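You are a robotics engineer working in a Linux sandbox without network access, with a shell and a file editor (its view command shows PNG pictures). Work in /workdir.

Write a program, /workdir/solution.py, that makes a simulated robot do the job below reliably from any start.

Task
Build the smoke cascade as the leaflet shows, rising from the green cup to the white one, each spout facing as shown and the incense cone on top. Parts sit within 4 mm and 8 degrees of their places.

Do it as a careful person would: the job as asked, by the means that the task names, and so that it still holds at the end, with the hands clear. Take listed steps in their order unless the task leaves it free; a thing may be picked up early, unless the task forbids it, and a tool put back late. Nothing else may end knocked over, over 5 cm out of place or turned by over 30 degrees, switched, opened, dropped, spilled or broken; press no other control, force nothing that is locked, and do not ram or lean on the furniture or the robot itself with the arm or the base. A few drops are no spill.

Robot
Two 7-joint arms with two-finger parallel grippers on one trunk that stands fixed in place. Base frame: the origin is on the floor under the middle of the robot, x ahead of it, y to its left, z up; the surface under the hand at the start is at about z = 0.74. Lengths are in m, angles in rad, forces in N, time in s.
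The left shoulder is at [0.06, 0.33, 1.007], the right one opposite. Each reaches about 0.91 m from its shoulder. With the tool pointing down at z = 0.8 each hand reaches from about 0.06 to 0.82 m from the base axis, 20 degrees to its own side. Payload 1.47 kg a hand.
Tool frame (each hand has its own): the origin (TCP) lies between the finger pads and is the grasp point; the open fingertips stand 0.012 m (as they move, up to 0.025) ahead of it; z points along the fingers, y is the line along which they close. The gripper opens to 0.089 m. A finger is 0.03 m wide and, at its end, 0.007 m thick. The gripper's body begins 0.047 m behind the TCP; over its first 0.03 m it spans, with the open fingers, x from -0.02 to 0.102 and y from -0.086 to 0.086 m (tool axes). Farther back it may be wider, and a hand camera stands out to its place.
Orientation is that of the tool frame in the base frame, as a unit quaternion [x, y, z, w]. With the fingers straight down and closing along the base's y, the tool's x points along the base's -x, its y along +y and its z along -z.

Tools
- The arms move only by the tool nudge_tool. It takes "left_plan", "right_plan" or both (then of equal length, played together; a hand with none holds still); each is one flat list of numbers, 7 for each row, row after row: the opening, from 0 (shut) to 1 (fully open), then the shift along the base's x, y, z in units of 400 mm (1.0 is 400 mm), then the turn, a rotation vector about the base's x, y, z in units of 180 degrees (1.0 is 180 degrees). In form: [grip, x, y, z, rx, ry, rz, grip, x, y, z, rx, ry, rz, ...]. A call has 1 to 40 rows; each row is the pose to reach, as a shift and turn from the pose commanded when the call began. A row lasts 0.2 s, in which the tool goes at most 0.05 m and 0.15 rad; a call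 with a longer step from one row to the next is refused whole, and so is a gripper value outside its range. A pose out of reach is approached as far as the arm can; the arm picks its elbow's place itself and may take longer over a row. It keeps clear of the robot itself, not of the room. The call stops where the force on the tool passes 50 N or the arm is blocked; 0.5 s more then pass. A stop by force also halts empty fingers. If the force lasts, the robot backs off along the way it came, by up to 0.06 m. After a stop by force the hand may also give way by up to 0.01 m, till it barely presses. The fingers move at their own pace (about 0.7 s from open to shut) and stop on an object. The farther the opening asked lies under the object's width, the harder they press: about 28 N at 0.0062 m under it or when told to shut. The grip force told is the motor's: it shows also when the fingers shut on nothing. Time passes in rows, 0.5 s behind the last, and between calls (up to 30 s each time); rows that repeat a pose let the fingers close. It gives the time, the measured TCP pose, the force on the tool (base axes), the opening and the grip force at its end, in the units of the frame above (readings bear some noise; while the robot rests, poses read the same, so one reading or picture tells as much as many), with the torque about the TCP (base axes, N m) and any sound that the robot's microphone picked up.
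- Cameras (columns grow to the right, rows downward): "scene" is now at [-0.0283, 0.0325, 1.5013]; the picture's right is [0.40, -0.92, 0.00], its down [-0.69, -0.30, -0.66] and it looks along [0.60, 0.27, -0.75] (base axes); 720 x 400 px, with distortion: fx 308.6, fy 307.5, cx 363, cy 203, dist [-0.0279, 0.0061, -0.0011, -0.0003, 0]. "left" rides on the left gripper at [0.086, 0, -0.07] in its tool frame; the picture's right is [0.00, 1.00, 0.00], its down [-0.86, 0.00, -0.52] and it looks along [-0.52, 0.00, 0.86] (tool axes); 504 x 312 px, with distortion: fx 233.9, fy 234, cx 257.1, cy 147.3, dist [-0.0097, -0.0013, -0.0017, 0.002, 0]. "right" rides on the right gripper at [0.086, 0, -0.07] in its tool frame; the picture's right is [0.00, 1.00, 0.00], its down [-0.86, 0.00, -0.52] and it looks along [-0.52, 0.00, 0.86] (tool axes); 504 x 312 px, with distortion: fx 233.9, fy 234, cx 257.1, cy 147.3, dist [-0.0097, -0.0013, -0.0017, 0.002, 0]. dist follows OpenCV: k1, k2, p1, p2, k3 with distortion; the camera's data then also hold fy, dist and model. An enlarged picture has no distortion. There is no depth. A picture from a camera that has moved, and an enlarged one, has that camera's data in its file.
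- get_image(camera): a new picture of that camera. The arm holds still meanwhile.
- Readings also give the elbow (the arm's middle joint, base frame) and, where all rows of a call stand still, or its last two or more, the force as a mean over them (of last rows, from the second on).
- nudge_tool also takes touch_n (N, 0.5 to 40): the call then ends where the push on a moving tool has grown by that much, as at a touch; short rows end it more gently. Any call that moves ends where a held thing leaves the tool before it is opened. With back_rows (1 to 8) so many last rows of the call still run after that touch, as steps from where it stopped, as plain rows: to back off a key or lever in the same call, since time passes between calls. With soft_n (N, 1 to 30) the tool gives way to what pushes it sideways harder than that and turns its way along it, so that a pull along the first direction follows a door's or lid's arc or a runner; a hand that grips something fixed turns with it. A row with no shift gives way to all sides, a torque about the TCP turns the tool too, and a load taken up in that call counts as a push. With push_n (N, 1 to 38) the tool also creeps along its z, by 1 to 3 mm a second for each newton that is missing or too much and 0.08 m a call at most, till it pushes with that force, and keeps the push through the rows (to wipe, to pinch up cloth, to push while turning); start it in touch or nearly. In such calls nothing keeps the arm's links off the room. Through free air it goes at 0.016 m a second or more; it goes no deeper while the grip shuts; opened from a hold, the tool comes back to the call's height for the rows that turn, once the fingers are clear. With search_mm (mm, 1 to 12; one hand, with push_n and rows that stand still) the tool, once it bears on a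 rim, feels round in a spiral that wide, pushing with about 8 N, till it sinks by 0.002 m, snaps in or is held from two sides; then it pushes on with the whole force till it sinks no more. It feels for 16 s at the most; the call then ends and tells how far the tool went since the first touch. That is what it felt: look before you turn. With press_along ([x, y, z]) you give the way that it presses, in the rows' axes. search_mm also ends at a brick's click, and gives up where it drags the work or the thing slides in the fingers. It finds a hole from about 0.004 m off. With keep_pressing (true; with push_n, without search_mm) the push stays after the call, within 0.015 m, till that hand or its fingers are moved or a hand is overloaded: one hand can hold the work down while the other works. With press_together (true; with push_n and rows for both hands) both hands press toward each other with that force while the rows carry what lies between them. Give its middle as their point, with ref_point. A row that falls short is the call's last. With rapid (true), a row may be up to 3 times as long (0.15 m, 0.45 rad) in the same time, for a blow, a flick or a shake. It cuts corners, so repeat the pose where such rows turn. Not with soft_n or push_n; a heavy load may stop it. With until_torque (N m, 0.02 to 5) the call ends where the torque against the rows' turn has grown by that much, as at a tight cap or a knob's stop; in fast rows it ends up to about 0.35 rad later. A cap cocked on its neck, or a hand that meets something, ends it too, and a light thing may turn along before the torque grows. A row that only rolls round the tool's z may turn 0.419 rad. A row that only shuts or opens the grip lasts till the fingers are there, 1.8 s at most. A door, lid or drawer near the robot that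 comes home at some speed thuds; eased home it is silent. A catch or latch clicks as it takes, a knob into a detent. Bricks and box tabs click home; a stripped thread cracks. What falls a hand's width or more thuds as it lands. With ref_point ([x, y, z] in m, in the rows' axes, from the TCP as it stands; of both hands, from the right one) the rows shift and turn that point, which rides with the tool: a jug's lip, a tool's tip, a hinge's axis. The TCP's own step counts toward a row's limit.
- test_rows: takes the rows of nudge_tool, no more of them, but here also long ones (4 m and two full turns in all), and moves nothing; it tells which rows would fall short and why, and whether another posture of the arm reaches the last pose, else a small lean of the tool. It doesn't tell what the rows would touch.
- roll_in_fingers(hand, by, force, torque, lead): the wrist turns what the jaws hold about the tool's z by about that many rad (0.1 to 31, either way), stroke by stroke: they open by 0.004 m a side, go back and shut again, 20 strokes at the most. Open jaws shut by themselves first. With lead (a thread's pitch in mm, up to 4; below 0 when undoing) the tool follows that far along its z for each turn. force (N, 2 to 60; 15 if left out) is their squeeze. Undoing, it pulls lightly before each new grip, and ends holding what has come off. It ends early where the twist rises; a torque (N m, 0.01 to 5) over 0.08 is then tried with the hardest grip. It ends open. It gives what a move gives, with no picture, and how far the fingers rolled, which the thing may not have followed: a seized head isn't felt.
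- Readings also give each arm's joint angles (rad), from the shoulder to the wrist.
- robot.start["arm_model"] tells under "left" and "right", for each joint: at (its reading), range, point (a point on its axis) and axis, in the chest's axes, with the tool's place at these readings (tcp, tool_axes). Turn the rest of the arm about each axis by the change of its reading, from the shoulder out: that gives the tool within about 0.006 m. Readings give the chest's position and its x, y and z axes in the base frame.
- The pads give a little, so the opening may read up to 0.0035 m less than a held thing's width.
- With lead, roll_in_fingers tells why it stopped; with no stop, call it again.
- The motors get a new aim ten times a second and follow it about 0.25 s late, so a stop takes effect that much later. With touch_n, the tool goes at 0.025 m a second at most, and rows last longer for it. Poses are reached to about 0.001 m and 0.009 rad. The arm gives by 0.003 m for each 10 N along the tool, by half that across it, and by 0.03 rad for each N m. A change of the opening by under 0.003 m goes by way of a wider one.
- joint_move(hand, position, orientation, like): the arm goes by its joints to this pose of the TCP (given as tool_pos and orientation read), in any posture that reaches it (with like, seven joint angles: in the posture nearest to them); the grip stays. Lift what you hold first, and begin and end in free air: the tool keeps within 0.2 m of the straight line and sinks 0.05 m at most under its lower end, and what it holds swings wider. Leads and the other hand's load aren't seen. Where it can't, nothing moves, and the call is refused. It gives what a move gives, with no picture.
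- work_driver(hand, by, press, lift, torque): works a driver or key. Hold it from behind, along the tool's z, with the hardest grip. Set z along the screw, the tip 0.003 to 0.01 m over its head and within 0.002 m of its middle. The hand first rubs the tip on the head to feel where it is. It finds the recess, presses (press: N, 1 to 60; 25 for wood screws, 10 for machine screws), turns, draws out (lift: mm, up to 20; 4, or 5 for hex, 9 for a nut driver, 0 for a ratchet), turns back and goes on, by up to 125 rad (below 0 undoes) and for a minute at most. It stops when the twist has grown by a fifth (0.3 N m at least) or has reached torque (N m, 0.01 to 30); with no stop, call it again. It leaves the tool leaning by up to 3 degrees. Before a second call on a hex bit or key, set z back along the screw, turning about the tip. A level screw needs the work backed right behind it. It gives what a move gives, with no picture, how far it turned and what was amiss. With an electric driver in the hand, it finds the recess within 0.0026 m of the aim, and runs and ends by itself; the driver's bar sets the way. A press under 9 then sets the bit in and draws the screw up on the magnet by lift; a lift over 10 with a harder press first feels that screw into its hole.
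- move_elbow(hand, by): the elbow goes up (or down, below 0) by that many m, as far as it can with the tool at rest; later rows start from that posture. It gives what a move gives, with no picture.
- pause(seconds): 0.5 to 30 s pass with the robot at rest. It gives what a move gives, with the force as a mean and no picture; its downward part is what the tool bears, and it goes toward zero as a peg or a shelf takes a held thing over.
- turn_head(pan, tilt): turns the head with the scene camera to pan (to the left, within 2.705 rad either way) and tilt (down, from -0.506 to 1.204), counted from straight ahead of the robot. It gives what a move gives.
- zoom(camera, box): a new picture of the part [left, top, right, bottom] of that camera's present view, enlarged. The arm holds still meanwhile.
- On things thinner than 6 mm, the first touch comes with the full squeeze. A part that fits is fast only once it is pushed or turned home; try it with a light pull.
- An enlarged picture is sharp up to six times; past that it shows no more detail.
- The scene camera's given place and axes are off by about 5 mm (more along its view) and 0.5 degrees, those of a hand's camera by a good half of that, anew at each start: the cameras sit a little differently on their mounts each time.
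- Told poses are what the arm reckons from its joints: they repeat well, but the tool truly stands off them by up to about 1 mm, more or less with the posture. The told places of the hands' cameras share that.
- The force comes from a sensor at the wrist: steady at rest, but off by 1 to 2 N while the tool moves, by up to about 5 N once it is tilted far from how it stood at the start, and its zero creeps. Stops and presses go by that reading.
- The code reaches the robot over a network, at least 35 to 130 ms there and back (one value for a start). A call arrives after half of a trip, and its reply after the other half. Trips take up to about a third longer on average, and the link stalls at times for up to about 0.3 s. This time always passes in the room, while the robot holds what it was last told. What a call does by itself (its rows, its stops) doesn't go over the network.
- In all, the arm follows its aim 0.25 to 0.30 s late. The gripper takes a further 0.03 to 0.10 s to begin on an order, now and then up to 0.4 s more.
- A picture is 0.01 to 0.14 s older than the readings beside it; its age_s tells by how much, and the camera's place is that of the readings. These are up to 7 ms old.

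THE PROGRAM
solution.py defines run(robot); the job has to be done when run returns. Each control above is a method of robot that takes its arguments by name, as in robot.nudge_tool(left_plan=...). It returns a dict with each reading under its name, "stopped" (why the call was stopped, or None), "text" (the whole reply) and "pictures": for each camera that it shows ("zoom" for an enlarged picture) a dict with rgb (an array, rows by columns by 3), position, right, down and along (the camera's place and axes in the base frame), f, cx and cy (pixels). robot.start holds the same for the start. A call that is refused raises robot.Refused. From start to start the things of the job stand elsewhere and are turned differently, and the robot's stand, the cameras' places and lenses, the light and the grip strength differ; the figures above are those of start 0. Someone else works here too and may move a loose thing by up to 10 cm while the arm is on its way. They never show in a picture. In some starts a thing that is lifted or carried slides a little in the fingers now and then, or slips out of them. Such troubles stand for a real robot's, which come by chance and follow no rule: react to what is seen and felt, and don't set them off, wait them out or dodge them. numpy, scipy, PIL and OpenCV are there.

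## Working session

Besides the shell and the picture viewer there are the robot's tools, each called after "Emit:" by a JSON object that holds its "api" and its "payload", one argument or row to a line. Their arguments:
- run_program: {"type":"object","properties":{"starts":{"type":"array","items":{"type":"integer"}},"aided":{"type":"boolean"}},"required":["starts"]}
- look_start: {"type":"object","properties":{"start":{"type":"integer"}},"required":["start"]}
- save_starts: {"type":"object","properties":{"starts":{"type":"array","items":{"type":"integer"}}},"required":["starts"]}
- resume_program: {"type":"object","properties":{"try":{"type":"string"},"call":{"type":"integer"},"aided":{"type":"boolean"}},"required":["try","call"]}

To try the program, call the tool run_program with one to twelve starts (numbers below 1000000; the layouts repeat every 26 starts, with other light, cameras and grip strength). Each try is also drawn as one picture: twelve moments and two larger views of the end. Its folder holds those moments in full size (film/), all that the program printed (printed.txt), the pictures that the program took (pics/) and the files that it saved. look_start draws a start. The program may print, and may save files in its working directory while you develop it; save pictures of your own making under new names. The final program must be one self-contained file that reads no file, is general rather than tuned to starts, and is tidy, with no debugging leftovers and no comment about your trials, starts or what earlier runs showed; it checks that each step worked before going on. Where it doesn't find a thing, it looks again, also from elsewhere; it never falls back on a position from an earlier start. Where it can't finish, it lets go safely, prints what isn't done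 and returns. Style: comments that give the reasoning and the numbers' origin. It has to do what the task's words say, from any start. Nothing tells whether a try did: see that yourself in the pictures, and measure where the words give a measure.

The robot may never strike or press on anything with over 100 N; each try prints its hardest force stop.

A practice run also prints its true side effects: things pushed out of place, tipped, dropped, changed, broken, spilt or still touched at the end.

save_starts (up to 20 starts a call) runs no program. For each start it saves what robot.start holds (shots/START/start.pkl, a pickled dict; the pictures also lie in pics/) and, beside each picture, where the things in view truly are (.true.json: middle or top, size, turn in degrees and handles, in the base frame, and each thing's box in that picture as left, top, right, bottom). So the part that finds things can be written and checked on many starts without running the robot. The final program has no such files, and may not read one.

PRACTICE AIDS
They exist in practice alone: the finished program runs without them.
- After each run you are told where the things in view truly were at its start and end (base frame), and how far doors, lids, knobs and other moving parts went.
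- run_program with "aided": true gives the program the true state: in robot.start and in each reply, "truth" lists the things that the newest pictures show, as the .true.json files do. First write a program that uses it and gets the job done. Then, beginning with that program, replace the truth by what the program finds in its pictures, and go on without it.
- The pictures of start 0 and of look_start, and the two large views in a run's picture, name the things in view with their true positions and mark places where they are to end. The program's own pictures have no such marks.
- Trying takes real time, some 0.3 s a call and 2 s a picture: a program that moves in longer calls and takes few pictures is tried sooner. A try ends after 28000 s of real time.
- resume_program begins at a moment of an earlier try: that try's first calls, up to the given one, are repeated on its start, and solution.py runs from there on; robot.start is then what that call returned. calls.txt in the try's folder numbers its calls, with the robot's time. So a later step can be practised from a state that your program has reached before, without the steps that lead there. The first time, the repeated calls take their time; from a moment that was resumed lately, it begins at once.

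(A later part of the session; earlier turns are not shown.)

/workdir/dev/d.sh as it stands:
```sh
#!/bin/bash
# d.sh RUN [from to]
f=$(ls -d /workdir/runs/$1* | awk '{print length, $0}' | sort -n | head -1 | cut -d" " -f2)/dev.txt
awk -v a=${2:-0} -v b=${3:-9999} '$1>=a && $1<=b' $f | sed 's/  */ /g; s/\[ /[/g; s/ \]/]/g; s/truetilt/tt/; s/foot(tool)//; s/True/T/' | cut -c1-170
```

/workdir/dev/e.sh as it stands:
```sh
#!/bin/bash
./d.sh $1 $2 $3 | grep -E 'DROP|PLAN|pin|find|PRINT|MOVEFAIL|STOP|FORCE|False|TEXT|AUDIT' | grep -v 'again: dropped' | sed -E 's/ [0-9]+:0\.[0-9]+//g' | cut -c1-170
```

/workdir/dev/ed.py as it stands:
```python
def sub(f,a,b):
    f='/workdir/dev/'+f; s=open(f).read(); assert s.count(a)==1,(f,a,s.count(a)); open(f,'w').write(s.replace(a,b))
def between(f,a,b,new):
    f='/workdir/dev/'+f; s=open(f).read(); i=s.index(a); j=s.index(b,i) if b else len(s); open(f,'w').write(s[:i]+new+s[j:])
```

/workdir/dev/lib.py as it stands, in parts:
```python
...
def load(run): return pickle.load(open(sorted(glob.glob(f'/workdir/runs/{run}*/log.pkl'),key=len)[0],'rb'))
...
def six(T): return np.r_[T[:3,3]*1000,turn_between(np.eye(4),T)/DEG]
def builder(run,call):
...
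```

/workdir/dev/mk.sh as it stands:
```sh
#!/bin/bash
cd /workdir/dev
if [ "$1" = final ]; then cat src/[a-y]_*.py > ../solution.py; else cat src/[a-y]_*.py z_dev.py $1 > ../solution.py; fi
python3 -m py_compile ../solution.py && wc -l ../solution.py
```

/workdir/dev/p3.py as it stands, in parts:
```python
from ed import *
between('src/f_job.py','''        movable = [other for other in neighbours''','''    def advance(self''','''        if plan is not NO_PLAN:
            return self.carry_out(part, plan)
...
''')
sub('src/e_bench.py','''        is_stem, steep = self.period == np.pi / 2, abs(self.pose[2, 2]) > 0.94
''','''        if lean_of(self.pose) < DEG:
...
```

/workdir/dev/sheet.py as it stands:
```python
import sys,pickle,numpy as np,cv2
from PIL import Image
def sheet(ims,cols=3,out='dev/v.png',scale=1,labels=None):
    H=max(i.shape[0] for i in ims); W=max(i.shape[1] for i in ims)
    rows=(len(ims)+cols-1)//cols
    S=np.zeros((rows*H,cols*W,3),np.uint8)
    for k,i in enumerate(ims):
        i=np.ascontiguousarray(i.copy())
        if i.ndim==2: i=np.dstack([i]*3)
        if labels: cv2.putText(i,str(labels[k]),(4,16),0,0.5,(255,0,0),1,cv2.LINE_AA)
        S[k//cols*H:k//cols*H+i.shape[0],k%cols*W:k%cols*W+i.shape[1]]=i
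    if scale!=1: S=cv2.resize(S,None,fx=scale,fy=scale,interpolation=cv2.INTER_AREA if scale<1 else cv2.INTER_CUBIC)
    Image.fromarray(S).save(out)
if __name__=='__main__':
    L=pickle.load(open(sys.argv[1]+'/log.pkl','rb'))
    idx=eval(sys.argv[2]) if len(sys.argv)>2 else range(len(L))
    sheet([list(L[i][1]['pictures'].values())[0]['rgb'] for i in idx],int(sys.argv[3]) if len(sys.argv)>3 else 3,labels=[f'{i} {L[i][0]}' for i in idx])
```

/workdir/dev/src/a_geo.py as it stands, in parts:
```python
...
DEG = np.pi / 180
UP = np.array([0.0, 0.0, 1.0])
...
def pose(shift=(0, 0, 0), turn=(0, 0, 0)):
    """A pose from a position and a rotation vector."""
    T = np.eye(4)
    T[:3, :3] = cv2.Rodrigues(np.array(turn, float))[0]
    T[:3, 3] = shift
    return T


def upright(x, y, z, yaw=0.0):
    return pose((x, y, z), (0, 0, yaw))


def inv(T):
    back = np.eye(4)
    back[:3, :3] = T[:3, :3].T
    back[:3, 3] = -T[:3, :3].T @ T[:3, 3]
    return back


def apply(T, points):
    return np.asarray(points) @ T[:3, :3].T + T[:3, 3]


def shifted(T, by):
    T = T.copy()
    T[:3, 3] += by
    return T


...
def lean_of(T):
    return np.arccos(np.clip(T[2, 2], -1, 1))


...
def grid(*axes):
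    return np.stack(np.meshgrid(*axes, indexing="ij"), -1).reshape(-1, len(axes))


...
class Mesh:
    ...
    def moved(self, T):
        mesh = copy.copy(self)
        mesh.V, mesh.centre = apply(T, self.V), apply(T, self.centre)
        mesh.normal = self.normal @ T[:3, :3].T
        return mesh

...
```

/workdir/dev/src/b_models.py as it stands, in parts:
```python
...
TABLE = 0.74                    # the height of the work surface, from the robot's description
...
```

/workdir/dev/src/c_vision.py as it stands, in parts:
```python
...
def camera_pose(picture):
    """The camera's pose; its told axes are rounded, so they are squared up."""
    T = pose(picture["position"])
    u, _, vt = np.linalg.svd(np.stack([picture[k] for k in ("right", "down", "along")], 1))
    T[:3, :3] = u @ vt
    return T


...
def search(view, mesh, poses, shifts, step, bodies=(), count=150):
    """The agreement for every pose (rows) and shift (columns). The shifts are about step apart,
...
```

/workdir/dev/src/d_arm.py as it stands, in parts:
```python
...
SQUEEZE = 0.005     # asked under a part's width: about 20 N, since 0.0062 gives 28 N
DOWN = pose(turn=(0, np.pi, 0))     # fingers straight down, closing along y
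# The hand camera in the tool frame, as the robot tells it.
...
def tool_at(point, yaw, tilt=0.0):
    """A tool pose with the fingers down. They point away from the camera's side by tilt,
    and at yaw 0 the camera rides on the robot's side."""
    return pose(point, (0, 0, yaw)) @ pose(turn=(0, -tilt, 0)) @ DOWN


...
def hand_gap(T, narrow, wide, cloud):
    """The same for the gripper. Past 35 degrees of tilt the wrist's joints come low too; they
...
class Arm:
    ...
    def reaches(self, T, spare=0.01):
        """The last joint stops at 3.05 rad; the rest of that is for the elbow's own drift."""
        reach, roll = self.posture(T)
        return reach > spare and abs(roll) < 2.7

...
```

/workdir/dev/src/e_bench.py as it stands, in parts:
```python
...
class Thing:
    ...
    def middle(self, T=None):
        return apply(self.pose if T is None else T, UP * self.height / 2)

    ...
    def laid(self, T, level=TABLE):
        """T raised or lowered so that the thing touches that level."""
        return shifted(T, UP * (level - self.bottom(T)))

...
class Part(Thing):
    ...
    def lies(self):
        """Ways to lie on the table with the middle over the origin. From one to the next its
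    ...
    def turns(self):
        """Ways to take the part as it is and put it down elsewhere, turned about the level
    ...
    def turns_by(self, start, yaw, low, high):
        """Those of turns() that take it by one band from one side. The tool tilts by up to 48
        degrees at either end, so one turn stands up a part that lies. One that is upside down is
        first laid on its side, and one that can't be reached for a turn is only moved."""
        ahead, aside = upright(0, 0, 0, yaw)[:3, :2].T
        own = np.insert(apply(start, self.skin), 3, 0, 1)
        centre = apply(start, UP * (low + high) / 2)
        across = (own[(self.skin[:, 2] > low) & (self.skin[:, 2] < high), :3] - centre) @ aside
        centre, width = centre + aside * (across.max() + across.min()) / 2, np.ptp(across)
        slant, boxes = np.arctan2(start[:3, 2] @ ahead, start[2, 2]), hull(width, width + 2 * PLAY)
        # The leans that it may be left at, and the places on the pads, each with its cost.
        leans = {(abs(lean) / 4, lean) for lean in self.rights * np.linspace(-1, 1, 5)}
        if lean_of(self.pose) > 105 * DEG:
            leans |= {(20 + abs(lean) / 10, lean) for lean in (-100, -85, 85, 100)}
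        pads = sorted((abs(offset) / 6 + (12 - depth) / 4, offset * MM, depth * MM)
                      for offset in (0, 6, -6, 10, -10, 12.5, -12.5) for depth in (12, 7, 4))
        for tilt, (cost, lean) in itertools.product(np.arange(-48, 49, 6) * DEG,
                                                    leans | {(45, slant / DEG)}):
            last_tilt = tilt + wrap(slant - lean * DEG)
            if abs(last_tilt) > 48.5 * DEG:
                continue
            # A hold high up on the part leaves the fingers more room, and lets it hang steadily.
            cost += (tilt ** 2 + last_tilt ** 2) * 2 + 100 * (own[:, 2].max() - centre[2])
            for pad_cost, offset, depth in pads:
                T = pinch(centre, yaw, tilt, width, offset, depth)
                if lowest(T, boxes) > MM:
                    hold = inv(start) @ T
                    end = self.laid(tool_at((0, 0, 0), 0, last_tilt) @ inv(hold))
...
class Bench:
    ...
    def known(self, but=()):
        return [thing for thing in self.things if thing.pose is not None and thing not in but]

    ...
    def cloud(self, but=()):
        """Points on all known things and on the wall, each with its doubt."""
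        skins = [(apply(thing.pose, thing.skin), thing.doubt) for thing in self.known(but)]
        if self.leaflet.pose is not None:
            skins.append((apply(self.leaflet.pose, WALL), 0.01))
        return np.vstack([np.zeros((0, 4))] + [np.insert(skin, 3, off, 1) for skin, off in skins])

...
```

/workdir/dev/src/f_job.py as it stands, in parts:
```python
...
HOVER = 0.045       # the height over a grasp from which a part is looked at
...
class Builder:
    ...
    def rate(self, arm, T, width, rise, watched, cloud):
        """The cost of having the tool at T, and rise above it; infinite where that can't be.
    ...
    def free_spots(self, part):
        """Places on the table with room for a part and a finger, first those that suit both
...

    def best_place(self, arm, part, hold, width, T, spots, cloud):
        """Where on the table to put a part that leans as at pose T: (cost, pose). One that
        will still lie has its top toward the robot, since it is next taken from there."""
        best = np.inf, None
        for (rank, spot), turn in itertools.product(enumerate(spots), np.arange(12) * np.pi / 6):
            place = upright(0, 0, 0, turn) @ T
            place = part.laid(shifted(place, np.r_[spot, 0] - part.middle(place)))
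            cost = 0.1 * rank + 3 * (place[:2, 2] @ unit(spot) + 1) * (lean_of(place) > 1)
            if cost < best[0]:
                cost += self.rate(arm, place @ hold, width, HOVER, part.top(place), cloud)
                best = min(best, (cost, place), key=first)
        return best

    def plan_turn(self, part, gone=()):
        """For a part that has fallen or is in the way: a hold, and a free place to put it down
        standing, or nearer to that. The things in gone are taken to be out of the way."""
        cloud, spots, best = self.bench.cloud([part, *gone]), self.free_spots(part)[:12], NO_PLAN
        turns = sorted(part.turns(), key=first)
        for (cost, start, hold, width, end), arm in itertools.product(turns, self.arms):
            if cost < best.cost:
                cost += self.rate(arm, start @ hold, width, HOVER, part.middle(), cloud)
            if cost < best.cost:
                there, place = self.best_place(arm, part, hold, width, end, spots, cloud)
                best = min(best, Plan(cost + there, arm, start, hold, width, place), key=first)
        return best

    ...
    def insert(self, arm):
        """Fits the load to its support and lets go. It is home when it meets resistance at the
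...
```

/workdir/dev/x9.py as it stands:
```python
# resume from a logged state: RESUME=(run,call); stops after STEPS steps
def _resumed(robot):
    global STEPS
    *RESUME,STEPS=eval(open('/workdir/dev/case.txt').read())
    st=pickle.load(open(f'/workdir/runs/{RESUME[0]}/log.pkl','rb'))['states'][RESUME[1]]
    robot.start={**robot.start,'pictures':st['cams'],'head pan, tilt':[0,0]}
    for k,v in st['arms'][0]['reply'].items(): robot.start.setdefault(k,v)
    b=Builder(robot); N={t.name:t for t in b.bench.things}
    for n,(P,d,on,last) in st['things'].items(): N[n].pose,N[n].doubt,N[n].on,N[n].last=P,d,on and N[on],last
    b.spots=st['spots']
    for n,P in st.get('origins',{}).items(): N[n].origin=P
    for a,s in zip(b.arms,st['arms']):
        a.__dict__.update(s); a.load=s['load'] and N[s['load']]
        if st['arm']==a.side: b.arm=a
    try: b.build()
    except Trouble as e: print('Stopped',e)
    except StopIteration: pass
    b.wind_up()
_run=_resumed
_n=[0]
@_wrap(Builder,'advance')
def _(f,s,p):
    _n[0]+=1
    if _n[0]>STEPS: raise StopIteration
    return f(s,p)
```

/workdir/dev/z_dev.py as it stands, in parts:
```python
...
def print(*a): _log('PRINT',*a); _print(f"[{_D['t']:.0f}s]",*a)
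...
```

```bash
cd /workdir/dev; cat > q7.py <<'E'
from lib import *
ims=[];lab=[];P=[]
for s in range(26):
    t=json.load(open(f'/workdir/shots/{s}/pics/000_scene.true.json'))['things']
    L=[x for x in t if 'leaflet' in x['name']]
    if s==0: print([x['name'] for x in t],L)
    if not L: continue
    L=L[0]; c=pickle.load(open(f'/workdir/shots/{s}/start.pkl','rb'))['pictures']['scene']
    yaw=L['yaw']*DEG
    cen=np.array(L['centre']); 
    yaw=min((yaw+k*np.pi/2 for k in range(4)),key=lambda a:-np.cos(a-np.arctan2(cen[1],cen[0])))
    F=upright(cen[0],cen[1],TABLE,yaw)@pose((-0.075,0,0))
    for x in t:
        if 'cup' in x['name'] or 'cone' in x['name'] or 'basin' in x['name']: P.append(apply(inv(F),x['centre'])[:2])
    # top-down view in the leaflet's frame, 2 mm a pixel
    g=grid(np.arange(0.3,-0.6,-0.0035),np.arange(0.7,-0.7,-0.0035),[0]); q=apply(inv(camera_pose(c)),apply(F,g))
    uv=cv2.projectPoints(q,np.zeros(3),np.zeros(3),np.array([[c['f'],0,c['cx']],[0,c.get('fy',c['f']),c['cy']],[0,0,1]]),np.array(c.get('dist',[0]*5),float))[0].reshape(258,400,2).astype(np.float32)
    im=cv2.remap(c['rgb'],uv,None,cv2.INTER_LINEAR)
    px=lambda x,y:(int((0.7-y)/0.0035),int((0.3-x)/0.0035))
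    cv2.rectangle(im,px(-0.45,-0.54),px(0.2,0.54),(255,0,0),1); cv2.rectangle(im,px(-0.38,-0.36),px(0,0.36),(0,0,255),1)
    ims.append(im); lab.append(str(s))
P=np.array(P); print(P.min(0),P.max(0))
sheet(ims[:20],5,'/workdir/dev/v.png',labels=lab[:20])
E
python3 q7.py
```

```text
['black basin', 'shortest stem', 'green spouted cup', 'short stem', 'yellow spouted cup', 'long stem', 'blue spouted cup', 'longest stem', 'white spouted cup', 'brass cone collar', 'incense cone', 'stem holder', 'leaflet'] [{'name': 'leaflet', 'centre': [0.8, 0.086, 0.873], 'size': [0.42, 0.193, 0.265], 'yaw': -86.0, 'tilt': 0, 'foot_top_z': [0.74, 1.005], 'box': [379, 94, 516, 214]}]
[-0.35 -0.43] [0.1  0.37]
```

View /workdir/dev/v.png

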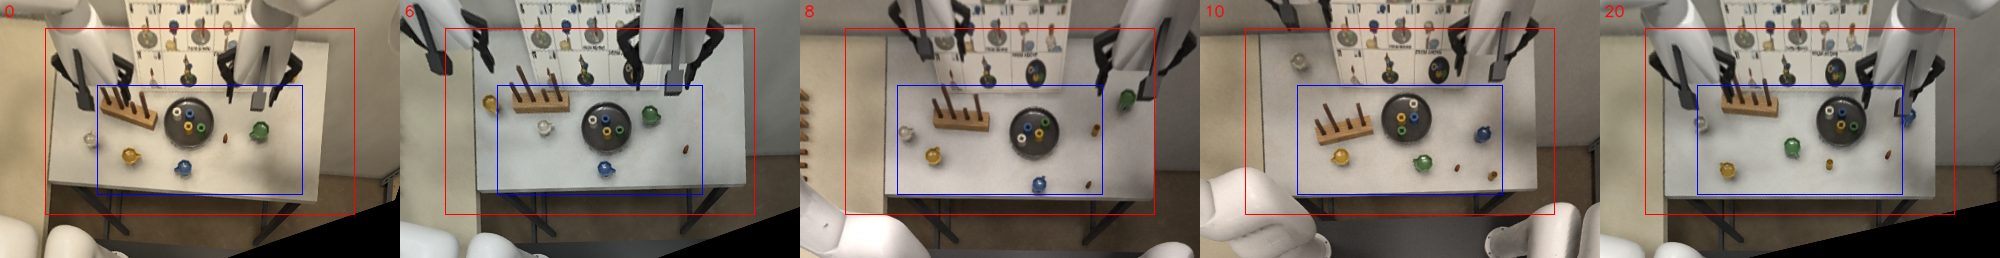

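```bash
cd /workdir/dev; cat > q7.py <<'E'
from lib import *
import re,os
ims=[];lab=[];F={}
for d in sorted(glob.glob('/workdir/runs/0[1-3]*/log.pkl'))[::-1]:
    s=int(re.search(r'start(\d+)',d).group(1))%26
    if s in F: continue
    try:
        L=pickle.load(open(d,'rb')); P=[v['state']['leaflet'][0] for v in L['vis'] if v['state']['leaflet'][0] is not None]
        if P: F[s]=P[-1]
    except Exception as e: pass
print(sorted(F))
for s in sorted(F):
    c=pickle.load(open(f'/workdir/shots/{s}/start.pkl','rb'))['pictures']['scene']
    g=grid(np.arange(0.15,-0.5,-0.004),np.arange(0.6,-0.6,-0.004),[0]); q=apply(inv(camera_pose(c)),apply(F[s],g))
    uv=cv2.projectPoints(q,np.zeros(3),np.zeros(3),np.array([[c['f'],0,c['cx']],[0,c.get('fy',c['f']),c['cy']],[0,0,1]]),np.array(c.get('dist',[0]*5),float))[0].reshape(-1,300,2).astype(np.float32)
    im=cv2.remap(c['rgb'],uv,None,cv2.INTER_LINEAR)
    px=lambda x,y:(int((0.6-y)/0.004),int((0.15-x)/0.004))
    cv2.rectangle(im,px(-0.29,-0.33),px(0,0.33),(0,0,255),1)
    ims.append(im); lab.append(str(s))
sheet(ims,5,'/workdir/dev/v.png',labels=lab)
E
python3 q7.py
```

```text
[0, 1, 2, 3, 4, 5, 6, 7, 8, 9, 10, 11, 12, 13, 14, 15, 16, 17, 18, 19, 20, 21, 22, 23, 24]
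```

View /workdir/dev/v.png

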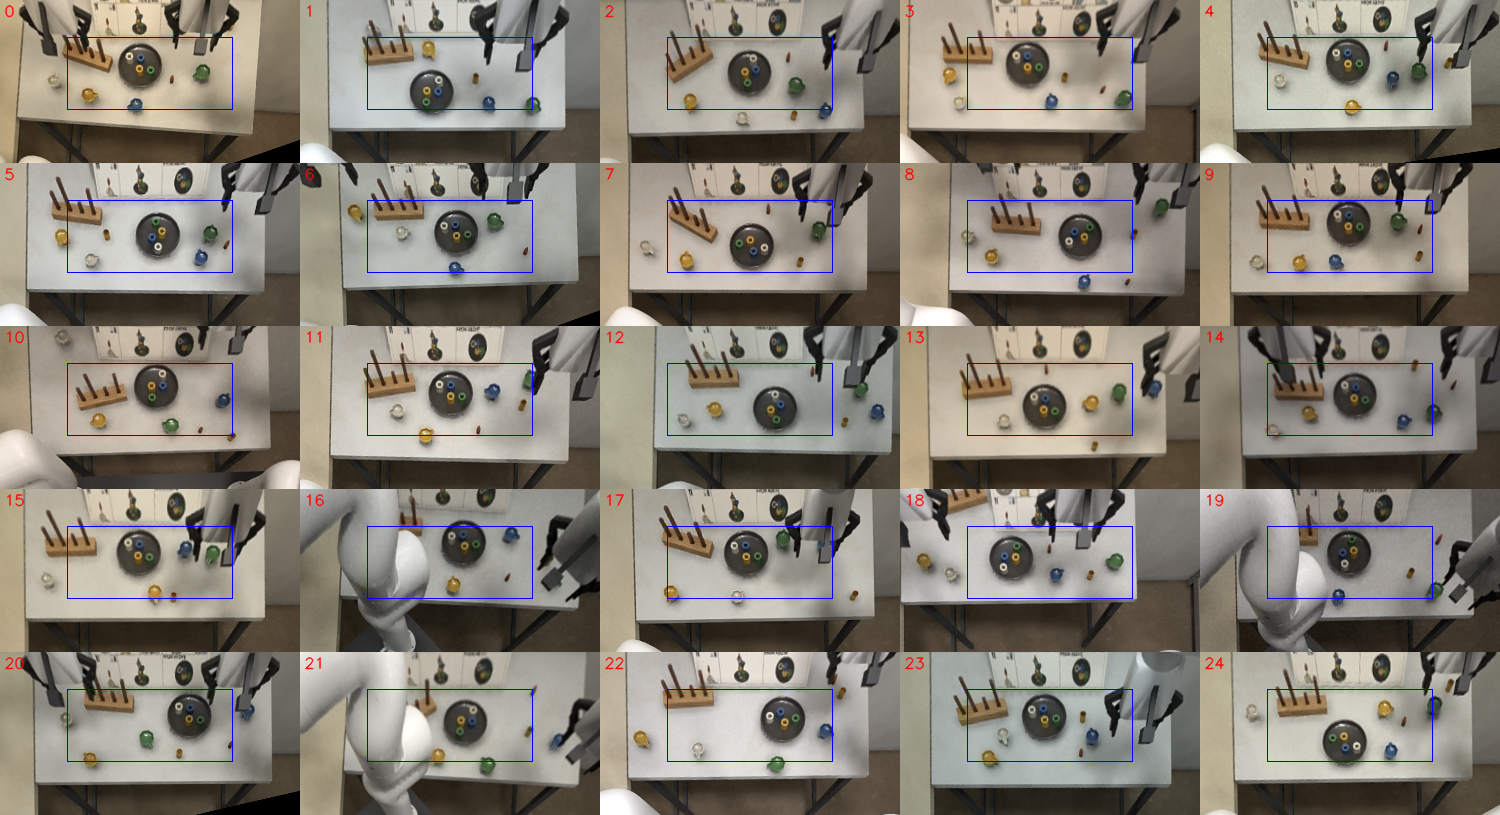

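```bash
cd /workdir/dev; python3 - <<'E'
from ed import *
between('src/f_job.py','''    def best_place(self''','''    def plan_turn''','''    def best_place(self, arm, part, hold, width, T, spots, cloud):
        """Where on the table to put a part that leans as at pose T: (cost, pose). One that
        will still lie is next taken from its top's side, so a tilted hand should fit there."""
        best = np.inf, None
        for (rank, spot), turn in itertools.product(enumerate(spots), np.arange(12) * np.pi / 6):
            place = upright(0, 0, 0, turn) @ T
            place = part.laid(shifted(place, np.r_[spot, 0] - part.middle(place)))
            cost, top = 0.1 * rank, apply(place, UP * part.height)
            if cost < best[0]:
                cost += self.rate(arm, place @ hold, width, HOVER, part.top(place), cloud)
            if cost < best[0] and lean_of(place) > 1:
                onward = tool_at(top + UP * 0.015, np.arctan2(*place[1::-1, 2]), -STEEPEST)
                cost += min(20, *(self.rate(a, onward, width, HOVER, top, cloud) for a in self.arms))
            if cost < best[0]:
                best = cost, place
        return best

''')
sub('src/e_bench.py','''        """Those of turns() that take it by one band from one side. The tool tilts by up to 48
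        degrees at either end, so one turn stands up a part that lies. One that is upside down is
        first laid on its side, and one that can't be reached for a turn is only moved."""''','''        """Those of turns() that take it by one band from one side. A part that is upside down is
        first laid on its side, and one that can't be reached for a turn is only moved."""''')
sub('src/e_bench.py','''        for tilt, (cost, lean) in itertools.product(np.arange(-48, 49, 6) * DEG,
''','''        for tilt, (cost, lean) in itertools.product(np.linspace(-1, 1, 17) * STEEPEST,
''')
sub('src/e_bench.py','''abs(last_tilt) > 48.5 * DEG:''','''abs(last_tilt) > STEEPEST + 0.5 * DEG:''')
sub('src/d_arm.py','''DOWN = pose(''','''STEEPEST = 48 * DEG # the most that the tool tilts: from one side to the other it stands a part up
DOWN = pose(''')
E
sed -i 's/^STEEPEST = 48 \* DEG # the most that the tool tilts: from one side to the other it stands a part up/SLANT = 48 * DEG    # the most that the tool tilts: from one side to the other it stands a part up/; s/STEEPEST/SLANT/g' src/*.py; awk 'length>100' src/*.py
cat > q6.py <<'E'
from lib import *
for call in (34,):
    b,N=builder('039_start56',call); p=N['shortest stem']
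    for i in range(3):
        t0=time.time(); r=b.plan_turn(p); print(r.cost,r.arm.side,six(r.place),lean_of(r.place)/DEG,time.time()-t0)
        p.pose=r.place
E
python3 q6.py
```

```text
                cost += min(20, *(self.rate(a, onward, width, HOVER, top, cloud) for a in self.arms))
70.43537066267976 left [541.65 -52.5  746.   -80.93 -46.72  46.72] 90.00000000000001 1.2049756050109863
67.76096529026526 right [495.   -40.   746.    69.28  69.28  69.28] 89.99999999999999 12.588953495025635
67.70957725259477 right [495.   -40.   746.    69.28  69.28  69.28] 89.99999999999999 5.656496047973633
```

```bash
cd /workdir/dev; cat > q6.py <<'E'
from lib import *
b,N=builder('039_start56',34); p=N['shortest stem']
spots=b.free_spots(p); cloud=b.bench.cloud([p])
clouds={t.name:np.insert(apply(t.pose,t.skin),3,t.doubt,1) for t in b.bench.known([p])}
for s in spots:
    for k in range(12):
        a=k*np.pi/6; top=np.r_[s+0.025*np.array([np.cos(a),np.sin(a)]),TABLE+0.006]
        T=tool_at(top+UP*0.015,a,-SLANT)
        R=[arm.side[0] for arm in b.arms if arm.reaches(T)]
        if R: print(s,k*30,R,{n:round(g*1000) for n,c in clouds.items() if (g:=hand_gap(T,0.012,0.019,c)[0])<0}, round(hand_gap(T,0.012,0.019,cloud)[1]*1000))
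E
python3 q6.py
```

```text
[ 0.52 -0.04] 30 ['l'] {'leaflet': -20} -7
[ 0.52 -0.04] 60 ['l'] {'yellow cup': -15, 'long stem': -11, 'longest stem': -12} -7
[ 0.52 -0.04] 90 ['l', 'r'] {'yellow cup': -25, 'longest stem': -33} -7
[ 0.52 -0.04] 120 ['l', 'r'] {'yellow cup': -23, 'longest stem': -12} -7
[ 0.52 -0.04] 150 ['l', 'r'] {'yellow cup': -23} -7
[ 0.52 -0.04] 180 ['l', 'r'] {'yellow cup': -25} -7
[ 0.52 -0.04] 210 ['l', 'r'] {'yellow cup': -13} -7
[ 0.52 -0.04] 240 ['l', 'r'] {} -7
[ 0.52 -0.04] 270 ['r'] {} -7
[ 0.52 -0.04] 300 ['r'] {'blue cup': -2} -7
[ 0.52 -0.04] 330 ['r'] {'leaflet': -21, 'blue cup': 0} -7
[0.52 0.08] 30 ['l'] {'leaflet': -19, 'longest stem': -19} -7
[0.52 0.08] 60 ['l'] {'longest stem': -42} -7
[0.52 0.08] 90 ['l'] {'longest stem': -48} -7
[0.52 0.08] 120 ['l', 'r'] {'longest stem': -42} -7
[0.52 0.08] 150 ['l', 'r'] {'yellow cup': -13, 'longest stem': -19} -7
[0.52 0.08] 180 ['l', 'r'] {'yellow cup': -25} -7
[0.52 0.08] 210 ['l', 'r'] {'yellow cup': -24} -7
[0.52 0.08] 240 ['l', 'r'] {'yellow cup': -24} -7
[0.52 0.08] 270 ['l', 'r'] {'yellow cup': -25} -7
[0.52 0.08] 300 ['r'] {'basin': 0, 'yellow cup': -13} -7
[ 0.68 -0.24] 90 ['r'] {'leaflet': -4, 'green cup': -5} -7
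[ 0.68 -0.24] 120 ['l', 'r'] {'green cup': -21, 'blue cup': 0} -7
[ 0.68 -0.24] 150 ['l', 'r'] {'green cup': -25, 'blue cup': -2} -7
[ 0.68 -0.24] 180 ['r'] {'green cup': -22} -7
[ 0.68 -0.24] 210 ['r'] {'green cup': -25, 'collar': -6} -7
[ 0.68 -0.24] 240 ['r'] {'green cup': -19, 'collar': -17} -7
[ 0.68 -0.24] 270 ['r'] {'collar': -4} -7
```

```bash
cd /workdir/dev; python3 - <<'E'
from ed import *
sub('src/f_job.py','''                onward = tool_at(top + UP * 0.015, np.arctan2(*place[1::-1, 2]), -SLANT)
                cost += min(20, *(self.rate(a, onward, width, HOVER, top, cloud) for a in self.arms))
''','''                onward = tool_at(top + UP * 0.025, np.arctan2(*place[1::-1, 2]), -SLANT)
                rates = [self.rate(either, onward, width, HOVER, top, cloud) for either in self.arms]
                cost += min(*rates, 20)
''')
sub('src/f_job.py','''self.rate(either, onward, width, HOVER, top, cloud) for either in self.arms]''','''self.rate(taker, onward, width, HOVER, top, cloud) for taker in self.arms]''')
E
awk 'length>100' src/*.py
cat > q6.py <<'E'
from lib import *
for call in (34,):
    b,N=builder('039_start56',call); p=N['shortest stem']
    for i in range(2):
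        t0=time.time(); r=b.plan_turn(p); print(r.cost,r.arm.side,six(r.place),lean_of(r.place)/DEG,time.time()-t0)
        p.pose=r.place
E
python3 q6.py
```

```text
50.578171428344895 left [ 532.5   -18.35  746.    -29.58 -110.4   110.4 ] 90.00000000000001 0.5181457996368408
7.365059231676678 right [520. -40. 740.  -0.  -0.  60.] 1.4787793334710982e-06 0.2621495723724365
```

```bash
cd /workdir/dev; echo "'035_start42',462,3" > case.txt; ./mk.sh x9.py
```

```text
2240 ../solution.py
```

Emit:
{"api": "resume_program", "payload": {
  "try": "035_start42",
  "call": 462,
  "aided": true
}}

```text
start 42: the program ran to its end; ended at 913 s after 22 calls; force stops 0; side effects: none; picture: runs/040_start42/film.png
truly, at the start (base frame, m): black basin middle [0.503, 0.448, 0.753], turned -34.0 degrees; shortest stem middle [0.378, 0.659, 0.773], turned -47.0 degrees; green spouted cup middle [0.658, 0.103, 0.756], turned -71.0 degrees; short stem middle [0.315, 0.726, 0.785], turned -47.0 degrees; yellow spouted cup middle [0.364, 0.352, 0.756], turned 57.0 degrees; long stem middle [0.409, 0.625, 0.797], turned -47.0 degrees; blue spouted cup middle [0.656, 0.342, 0.756], turned -63.0 degrees; longest stem middle [0.346, 0.692, 0.809], turned -47.0 degrees; white spouted cup middle [0.246, 0.659, 0.756], turned 97.0 degrees; brass cone collar middle [0.704, 0.176, 0.753], turned 45.0 degrees; incense cone middle [0.543, 0.234, 0.758], turned 168.0 degrees; stem holder middle [0.362, 0.675, 0.752], turned -47.0 degrees
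truly, at the end (base frame, m): black basin middle [0.499, 0.444, 0.753], turned -41.0 degrees; green spouted cup middle [0.516, 0.397, 0.803], turned -131.0 degrees; short stem middle [0.487, 0.431, 0.785], turned 49.0 degrees; yellow spouted cup middle [0.443, 0.273, 0.756], turned -67.0 degrees; long stem middle [0.602, 0.119, 0.789], turned 0.0 degrees; blue spouted cup middle [0.641, 0.234, 0.756], turned -83.0 degrees; longest stem middle [0.346, 0.692, 0.809], turned -47.0 degrees; white spouted cup middle [0.246, 0.659, 0.756], turned 97.0 degrees; brass cone collar middle [0.704, 0.176, 0.753], turned 45.0 degrees; incense cone middle [0.543, 0.234, 0.758], turned 168.0 degrees; stem holder middle [0.362, 0.675, 0.752], turned -47.0 degrees
```

```bash
cd /workdir/dev; ./d.sh 040_start42 | cut -c1-130; echo "'035_start33',626,70" > case.txt
```

```text
 885.3 #4 lower 30.0 left 13.4 F[0.2, 0.5, -0.3] touch side[0.4 -0.7]
 892.5 #9 v0 track yellow cup T m0.82 sh1.00 d[0.3 -0.2] 0.0 err [-0.6 1.7 0.2] -0.5 tt 0
 892.5 #9 PLAN yellow cup left c0.1 w52 tilt0 post[108.3 0.7] 0.0s
 896.5 #12 v1 track yellow cup T m0.87 sh0.86 d[0.4 0.6] -0.0 err [-0.3 2.2 0.2] -0.5 tt 0
 900.0 #14 lower 25.0 left 0.1 F[-0.1, 0.6, -0.4] side[0.1 0.2]
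 906.2 #18 lower 30.0 left 9.8 F[0.0, 0.3, 0.0] touch side[0.1 0.2]
 913.3 #22 real 29
```

Emit:
{"api": "resume_program", "payload": {
  "try": "035_start33",
  "call": 626,
  "aided": true
}}

```text
start 33: the program ran to its end; ended at 2473 s after 194 calls; force stops 0; side effects: none; picture: runs/041_start33/film.png
truly, at the start (base frame, m): black basin middle [0.566, 0.049, 0.753], turned 107.0 degrees; shortest stem middle [0.644, 0.259, 0.773], turned -120.0 degrees; green spouted cup middle [0.617, -0.211, 0.756], turned -166.0 degrees; short stem middle [0.69, 0.339, 0.785], turned -120.0 degrees; yellow spouted cup middle [0.508, 0.3, 0.756], turned 0.0 degrees; long stem middle [0.621, 0.219, 0.797], turned -120.0 degrees; blue spouted cup middle [0.758, -0.261, 0.756], turned -9.0 degrees; longest stem middle [0.667, 0.299, 0.809], turned -120.0 degrees; white spouted cup middle [0.551, 0.453, 0.756], turned -126.0 degrees; brass cone collar middle [0.505, -0.14, 0.753], turned 9.0 degrees; incense cone middle [0.711, -0.015, 0.758], turned 49.0 degrees; raw paste bar middle [0.405, 0.895, 0.746], turned -90.0 degrees; raw paste bar middle [0.452, 0.895, 0.746], turned -90.0 degrees
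truly, at the end (base frame, m): black basin middle [0.566, 0.049, 0.753], turned 107.0 degrees; shortest stem middle [0.57, 0.097, 0.773], turned 107.0 degrees; green spouted cup middle [0.576, 0.099, 0.803], turned 18.0 degrees; short stem middle [0.583, 0.054, 0.785], turned 107.0 degrees; yellow spouted cup middle [0.581, 0.06, 0.827], turned 107.0 degrees; long stem middle [0.54, 0.042, 0.797], turned 107.0 degrees; blue spouted cup middle [0.757, -0.245, 0.756], turned 24.0 degrees; longest stem middle [0.623, 0.32, 0.762], turned 150.0 degrees; white spouted cup middle [0.529, -0.013, 0.772], turned 134.0 degrees; brass cone collar middle [0.62, 0.022, 0.759], turned -54.0 degrees; incense cone middle [0.579, 0.021, 0.756], turned 38.0 degrees
```

```bash
cd /workdir/dev; ./e.sh 041_start33 | grep -v AUDIT | grep -v NONE | cut -c1-130
```

```text
 0.0 #0 PLAN collar left c0.0 w24 tilt0 post[107.4 1.9] -> [480. -160.] tilt0 lean0 4.4s
1196.6 #2 v0 track collar False m0.06 sh0.89 d[-0.3 0.3] -0.7 err [-67.8 -22.4 131.7] 0.0 tt 89
1196.6 #2 PLAN collar right c0.0 w24 tilt0 post[108.1 -0.1] -> [480. -160.] tilt0 lean0 4.2s
1222.9 #7 v1 track collar False m0.01 sh0.89 d[1. -1.7] -11.0 err [-66.5 -24.3 131.7] 0.0 tt 89
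1222.9 #7 PLAN collar left c0.0 w24 tilt0 post[107.4 -0.1] -> [480. -160.] tilt0 lean0 4.2s
1245.2 #11 v2 track collar False m0.10 sh0.90 d[16.6 -8.1] 18.7 err [-50.8 -30.7 131.7] -0.0 tt 89
1245.2 #11 PLAN collar right c0.0 w24 tilt0 post[108.1 0.3] -> [480. -160.] tilt0 lean0 3.7s
1266.9 #15 v3 track collar False m0.01 sh0.89 d[-6.2 5.4] 12.0 
1266.9 #15 PLAN collar left c0.0 w24 tilt0 post[107.4 0.3] -> [480. -160.] tilt0 lean0 4.1s
1288.1 #19 v4 track collar False m0.01 sh0.78 d[-21.7 8.8] -18.3 
1288.1 #19 PLAN collar left c0.1 w24 tilt0 post[107.4 0.7] -> [480. -160.] tilt0 lean0 4.4s
1302.8 #21 v5 track collar False m0.08 sh0.90 d[0.3 0.4] 0.4 err [-67.2 -22.3 131.7] 0.0 tt 89
1302.8 #21 PLAN collar left c0.1 w24 tilt0 post[107.4 1.1] -> [480. -160.] tilt0 lean0 4.6s
1317.5 #23 v6 track collar False m0.17 sh0.89 d[-24. -16.] -27.5 
1317.5 #23 PLAN collar left c0.1 w24 tilt0 post[107.4 1.5] -> [480. -160.] tilt0 lean0 4.2s
1331.9 #25 v7 track collar False m0.19 sh0.89 d[-6.3 -6.8] 1.0 
1331.9 #25 PLAN collar right c0.1 w24 tilt0 post[108.1 -0.5] -> [480. -160.] tilt0 lean0 4.2s
1355.6 #29 v8 track collar False m0.03 sh0.90 d[28.4 2.3] 15.7 err [-39.1 -20.4 131.7] 0.0 tt 89
1355.6 #29 PLAN collar right c0.0 w24 tilt0 post[108.1 -0.9] -> [480. -160.] tilt0 lean0 3.9s
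1369.1 #31 v9 track collar False m0.04 sh0.89 d[-17.2 17.6] -10.2 
1369.1 #31 PLAN collar right c0.0 w24 tilt0 post[108.1 -1.3] -> [480. -160.] tilt0 lean0 3.8s
1381.7 #33 v10 track collar False m-0.01 sh0.90 d[-6.6 -10.2] -5.0 
1381.7 #33 PLAN collar right c0.0 w24 tilt0 post[108.1 -1.7] -> [480. -160.] tilt0 lean0 3.9s
1394.2 #35 v11 track collar False m0.00 sh0.89 d[16.8 9.1] 8.4 err [-50.6 -13.5 131.7] 0.0 tt 89
1394.2 #35 PLAN collar right c0.0 w24 tilt0 post[108.1 -2.1] -> [480. -160.] tilt0 lean0 3.7s
1406.8 #37 v12 track collar False m0.16 sh0.89 d[-13.2 26.5] -25.2 
1406.8 #37 PLAN collar left c0.1 w24 tilt0 post[107.4 -0.5] -> [480. -160.] tilt0 lean0 4.0s
1430.1 #41 v13 track collar False m0.04 sh0.87 d[-11.6 15.1] -14.9 
1430.1 #41 PLAN collar left c0.1 w24 tilt0 post[107.4 -0.9] -> [480. -160.] tilt0 lean0 3.7s
1443.3 #43 v14 track collar False m0.03 sh0.89 d[-2.7 6.8] 18.2 err [-70.1 -15.8 131.7] 0.0 tt 89
1443.3 #43 PLAN collar left c0.1 w24 tilt0 post[107.4 -1.3] -> [480. -160.] tilt0 lean0 3.7s
1456.3 #45 v15 track collar False m0.00 sh0.58 d[-0.8 -34.8] -27.3 
1456.3 #45 PLAN collar left c0.1 w24 tilt0 post[107.4 -1.7] -> [480. -160.] tilt0 lean0 3.8s
1469.0 #47 v16 track collar False m-0.02 sh0.89 d[12.9 -1.5] 18.5 err [-54.5 -24.2 131.7] -0.0 tt 89
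1469.0 #47 PLAN collar left c0.1 w24 tilt0 post[107.4 -2.1] -> [480. -160.] tilt0 lean0 3.5s
1481.0 #49 v17 track collar False m0.03 sh0.90 d[16. 8.4] 22.7 err [-51.4 -14.2 131.7] 0.0 tt 89
1481.0 #49 PLAN collar right c0.1 w24 tilt0 post[108.1 0.7] -> [480. -160.] tilt0 lean0 3.9s
1501.8 #53 v18 track collar False m0.14 sh0.89 d[18.7 12.6] 15.7 err [-48.7 -10.1 131.7] 0.0 tt 89
1501.8 #53 PLAN collar right c0.1 w24 tilt0 post[108.1 1.1] -> [480. -160.] tilt0 lean0 4.3s
1515.7 #55 v19 track collar False m0.06 sh0.89 d[-12.3 -5.1] 5.1 
1515.7 #55 PLAN collar right c0.1 w24 tilt0 post[108.1 1.5] -> [480. -160.] tilt0 lean0 4.4s
1530.2 #57 v20 track collar False m0.04 sh0.71 d[-22.7 9.6] -19.3 
1530.2 #57 PLAN collar right c0.1 w24 tilt0 post[108.1 1.9] -> [480. -160.] tilt0 lean0 4.5s
1544.6 #59 v21 track collar False m0.07 sh0.90 d[0.3 0.3] 0.7 err [-67.2 -22.4 131.7] 0.0 tt 89
1544.6 #59 PLAN collar right c0.2 w24 tilt0 post[108.1 2.3] -> [480. -160.] tilt0 lean0 4.1s
1559.2 #61 v22 track collar False m0.20 sh0.90 d[-25.1 -18.] -26.6 
1559.2 #61 PLAN collar left c0.4 w24 tilt0 post[107.4 2.3] -> [480. -160.] tilt0 lean0 4.4s
1584.4 #65 v23 track collar False m-0.05 sh0.89 d[0.3 0.5] -0.6 err [-67.1 -22.2 131.7] 0.0 tt 89
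1584.4 #65 PLAN collar right c1.0 w24 tilt0 post[108.1 -2.5] -> [480. -160.] tilt0 lean0 4.7s
1614.0 #69 v24 track collar False m0.03 sh0.89 d[-0.7 -18.2] -19.9 
1614.0 #69 PLAN collar left c1.0 w24 tilt0 post[107.4 -2.5] -> [480. -160.] tilt0 lean0 5.5s
1643.3 #73 v25 track collar False m0.01 sh0.88 d[-19. -10.6] -16.7 
1643.3 #73 PLAN collar right c1.0 w24 tilt0 post[108.1 -0.1] -> [480. -160.] tilt0 lean0 5.4s
1667.2 #77 v26 track collar False m0.01 sh0.89 d[0.8 -2.8] -14.8 err [-66.7 -25.5 131.7] 0.0 tt 89
1667.2 #77 PLAN collar left c1.0 w24 tilt0 post[107.4 -0.1] -> [480. -160.] tilt0 lean0 5.3s
1689.7 #81 v27 track collar False m0.17 sh0.90 d[19. -7.5] 19.5 err [-48.5 -30.1 131.7] 0.0 tt 89
1689.7 #81 PLAN collar right c1.0 w24 tilt0 post[108.1 0.3] -> [480. -160.] tilt0 lean0 5.0s
1712.2 #85 v28 track collar False m-0.00 sh0.89 d[-17.2 1.5] -1.2 
1712.2 #85 PLAN collar left c1.0 w24 tilt0 post[107.4 0.3] -> [480. -160.] tilt0 lean0 5.2s
1735.0 #89 v29 track collar False m0.03 sh0.89 d[-16.8 2.7] -11.1 
1735.0 #89 PLAN collar left c1.1 w24 tilt0 post[107.4 0.7] -> [480. -160.] tilt0 lean0 5.5s
1751.0 #91 v30 track collar False m0.07 sh0.89 d[-0.1 0.9] -0.1 err [-67.6 -21.8 131.7] 0.0 tt 89
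1751.0 #91 PLAN collar left c1.1 w24 tilt0 post[107.4 1.1] -> [480. -160.] tilt0 lean0 5.5s
1766.9 #93 v31 track collar False m0.18 sh0.89 d[-23.9 -16.7] -27.1 
1766.9 #93 PLAN collar left c1.1 w24 tilt0 post[107.4 1.5] -> [480. -160.] tilt0 lean0 5.5s
1782.2 #95 v32 track collar False m-0.05 sh0.58 d[13.2 26.4] -11.7 err [-54.2 3.7 131.7] 0.0 tt 89
1782.2 #95 PLAN collar left c1.1 w24 tilt0 post[107.4 1.9] -> [480. -160.] tilt0 lean0 5.4s
1797.4 #97 v33 track collar False m0.08 sh0.89 d[-0.4 -0.7] -0.0 err [-67.8 -23.4 131.7] -0.0 tt 89
1797.4 #97 PLAN collar right c1.1 w24 tilt0 post[108.1 -0.5] -> [480. -160.] tilt0 lean0 5.5s
1824.1 #101 v34 track collar False m0.02 sh0.89 d[-4.1 1.9] -9.0 
1824.1 #101 PLAN collar right c1.0 w24 tilt0 post[108.1 -0.9] -> [480. -160.] tilt0 lean0 5.2s
1838.6 #103 v35 track collar False m0.03 sh0.89 d[14.4 11.7] 27.2 err [-53. -11. 131.7] 0.0 tt 89
1838.6 #103 PLAN collar right c1.0 w24 tilt0 post[108.1 -1.3] -> [480. -160.] tilt0 lean0 5.0s
1852.8 #105 v36 track collar False m0.01 sh0.87 d[-10. -15.5] -13.8 
1852.8 #105 PLAN collar right c1.0 w24 tilt0 post[108.1 -1.7] -> [480. -160.] tilt0 lean0 5.2s
1867.3 #107 v37 track collar False m0.04 sh0.89 d[24.4 17.8] 14.9 err [-43.1 -4.8 131.7] -0.0 tt 89
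1867.3 #107 PLAN collar right c1.0 w24 tilt0 post[108.1 -2.1] -> [480. -160.] tilt0 lean0 4.8s
1881.5 #109 v38 track collar False m0.10 sh0.89 d[-15.3 25.6] -25.9 
1881.5 #109 PLAN collar left c1.1 w24 tilt0 post[107.4 -0.5] -> [480. -160.] tilt0 lean0 5.3s
1905.9 #113 v39 track collar False m0.02 sh0.90 d[-15.7 5.7] 0.3 
1905.9 #113 PLAN collar left c1.1 w24 tilt0 post[107.4 -0.9] -> [480. -160.] tilt0 lean0 5.2s
1921.2 #115 v40 track collar False m-0.01 sh0.90 d[11.5 -18.3] 28.8 err [-55.9 -41. 131.7] -0.0 tt 89
1921.2 #115 PLAN collar left c1.1 w24 tilt0 post[107.4 -1.3] -> [480. -160.] tilt0 lean0 5.0s
1936.3 #117 v41 track collar False m-0.02 sh0.57 d[-7.6 -30.1] -24.1 
1936.3 #117 PLAN collar left c1.1 w24 tilt0 post[107.4 -1.7] -> [480. -160.] tilt0 lean0 5.1s
1950.9 #119 v42 track collar False m-0.00 sh0.89 d[11.1 -3.5] 13.2 err [-56.3 -26.2 131.7] 0.0 tt 89
1950.9 #119 PLAN collar left c1.1 w24 tilt0 post[107.4 -2.1] -> [480. -160.] tilt0 lean0 4.9s
1964.8 #121 v43 track collar False m0.00 sh0.89 d[-11.8 -2.9] 2.7 
1964.8 #121 PLAN collar right c1.1 w24 tilt0 post[108.1 0.7] -> [480. -160.] tilt0 lean0 5.3s
1986.7 #125 v44 track collar False m0.21 sh0.90 d[20.1 17.5] 17.6 err [-47.3 -5.2 131.7] 0.0 tt 89
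1986.7 #125 PLAN collar right c1.1 w24 tilt0 post[108.1 1.1] -> [480. -160.] tilt0 lean0 5.1s
2001.5 #127 v45 track collar False m0.04 sh0.89 d[-14.6 4.] -10.6 
2001.5 #127 PLAN collar right c1.1 w24 tilt0 post[108.1 1.5] -> [480. -160.] tilt0 lean0 5.3s
2016.3 #129 v46 track collar False m0.06 sh0.70 d[-22.7 9.1] -19.8 
2016.3 #129 PLAN collar right c1.1 w24 tilt0 post[108.1 1.9] -> [480. -160.] tilt0 lean0 5.0s
2030.8 #131 v47 track collar False m0.07 sh0.90 d[-0.1 0.6] 0.6 err [-67.5 -22.1 131.7] 0.0 tt 89
2030.8 #131 PLAN collar right c1.2 w24 tilt0 post[108.1 2.3] -> [480. -160.] tilt0 lean0 5.0s
2045.9 #133 v48 track collar False m0.19 sh0.89 d[-25. -11.9] -28.6 
2045.9 #133 PLAN collar left c1.4 w24 tilt0 post[107.4 2.3] -> [480. -160.] tilt0 lean0 4.6s
2071.0 #137 v49 track collar False m0.15 sh0.89 d[-9.6 3.4] -7.4 
2071.0 #137 PLAN collar left c1.9 w24 tilt0 post[107.4 2.7] -> [480. -160.] tilt0 lean0 5.0s
2083.7 #139 v50 track collar False m0.03 sh0.90 d[0.3 -19.4] -22.2 
2083.7 #139 PLAN collar right c2.0 w24 tilt0 post[108.1 -2.5] -> [480. -160.] tilt0 lean0 4.8s
2111.4 #143 v51 track collar False m0.02 sh0.89 d[0.1 -18.2] -19.1 
2111.4 #143 PLAN collar left c2.0 w24 tilt0 post[107.4 -2.5] -> [480. -160.] tilt0 lean0 5.5s
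2136.0 #147 v52 track collar False m0.02 sh0.86 d[-22. -8.8] -19.4 
2136.0 #147 PLAN collar right c2.0 w24 tilt0 post[108.1 -0.1] -> [480. -160.] tilt0 lean0 6.8s
2157.9 #151 v53 track collar False m0.02 sh0.90 d[-0.7 -0.] -0.2 err [-68.1 -22.7 131.7] -0.0 tt 89
2157.9 #151 PLAN collar left c2.0 w24 tilt0 post[107.4 -0.1] -> [480. -160.] tilt0 lean0 6.9s
2181.6 #155 v54 track collar False m-0.05 sh0.39 d[-21.2 29.1] 14.1 
2181.6 #155 PLAN collar right c2.0 w24 tilt0 post[108.1 0.3] -> [480. -160.] tilt0 lean0 7.4s
2206.3 #159 v55 track collar False m0.00 sh0.89 d[-5.1 5.2] 11.8 
2206.3 #159 PLAN collar left c2.0 w24 tilt0 post[107.4 0.3] -> [480. -160.] tilt0 lean0 7.5s
2231.6 #163 v56 track collar False m0.05 sh0.77 d[-21.5 7.] -19.5 
2231.6 #163 PLAN collar left c2.1 w24 tilt0 post[107.4 0.7] -> [480. -160.] tilt0 lean0 7.6s
2249.2 #165 v57 track collar False m0.07 sh0.90 d[0.1 0.9] 0.1 err [-67.3 -21.7 131.7] 0.0 tt 89
2249.2 #165 PLAN collar left c2.1 w24 tilt0 post[107.4 1.1] -> [480. -160.] tilt0 lean0 7.9s
2267.7 #167 v58 track collar False m0.17 sh0.89 d[-24.4 -16.5] -27.5 
2267.7 #167 PLAN collar left c2.1 w24 tilt0 post[107.4 1.5] -> [480. -160.] tilt0 lean0 7.6s
2284.9 #169 v59 track collar False m0.07 sh0.83 d[-27. -18.8] -22.1 
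2284.9 #169 PLAN collar left c2.1 w24 tilt0 post[107.4 1.9] -> [480. -160.] tilt0 lean0 7.0s
2301.6 #171 v60 track collar False m0.09 sh0.90 d[-0.3 -1.5] 0.7 err [-67.7 -24.2 131.7] 0.0 tt 89
2301.6 #171 PLAN collar right c2.1 w24 tilt0 post[108.1 -0.5] -> [480. -160.] tilt0 lean0 6.9s
2327.8 #175 v61 track collar False m0.00 sh0.89 d[-3.1 3.4] -6.3 
2327.8 #175 PLAN collar right c2.0 w24 tilt0 post[108.1 -0.9] -> [480. -160.] tilt0 lean0 7.5s
2344.4 #177 v62 track collar False m0.03 sh0.90 d[-18.3 13.2] -11.8 
2344.4 #177 PLAN collar right c2.0 w24 tilt0 post[108.1 -1.3] -> [480. -160.] tilt0 lean0 7.3s
2360.4 #179 v63 track collar False m0.01 sh0.87 d[-10.5 -15.5] -14.3 
2360.4 #179 PLAN collar right c2.0 w24 tilt0 post[108.1 -1.7] -> [480. -160.] tilt0 lean0 6.7s
2376.2 #181 v64 track collar False m0.02 sh0.87 d[-11.6 -17.4] 4.8 
2376.2 #181 PLAN collar right c2.0 w24 tilt0 post[108.1 -2.1] -> [480. -160.] tilt0 lean0 6.6s
2391.6 #183 v65 track collar False m0.16 sh0.89 d[-12.6 27.1] -24.2 
2391.6 #183 PLAN collar left c2.1 w24 tilt0 post[107.4 -0.5] -> [480. -160.] tilt0 lean0 7.2s
2418.0 #187 v66 track collar False m-0.00 sh0.77 d[-14.6 19.5] -9.3 
2418.0 #187 PLAN collar left c2.1 w24 tilt0 post[107.4 -0.9] -> [480. -160.] tilt0 lean0 7.2s
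2434.7 #189 v67 track collar False m-0.01 sh0.89 d[13.7 -24.3] 29.0 err [-53.7 -46.9 131.7] -0.0 tt 89
2434.7 #189 PLAN collar left c2.1 w24 tilt0 post[107.4 -1.3] -> [480. -160.] tilt0 lean0 6.8s
2450.9 #191 v68 track collar False m0.00 sh0.89 d[2.2 0.2] -16.7 err [-65.2 -22.5 131.7] 0.0 tt 89
2450.9 #191 PLAN collar left c2.1 w24 tilt0 post[107.4 -1.7] -> [480. -160.] tilt0 lean0 6.8s
2466.6 #193 v69 track collar False m-0.00 sh0.89 d[10.8 -3.2] 12.9 err [-56.6 -25.8 131.7] -0.0 tt 89
```

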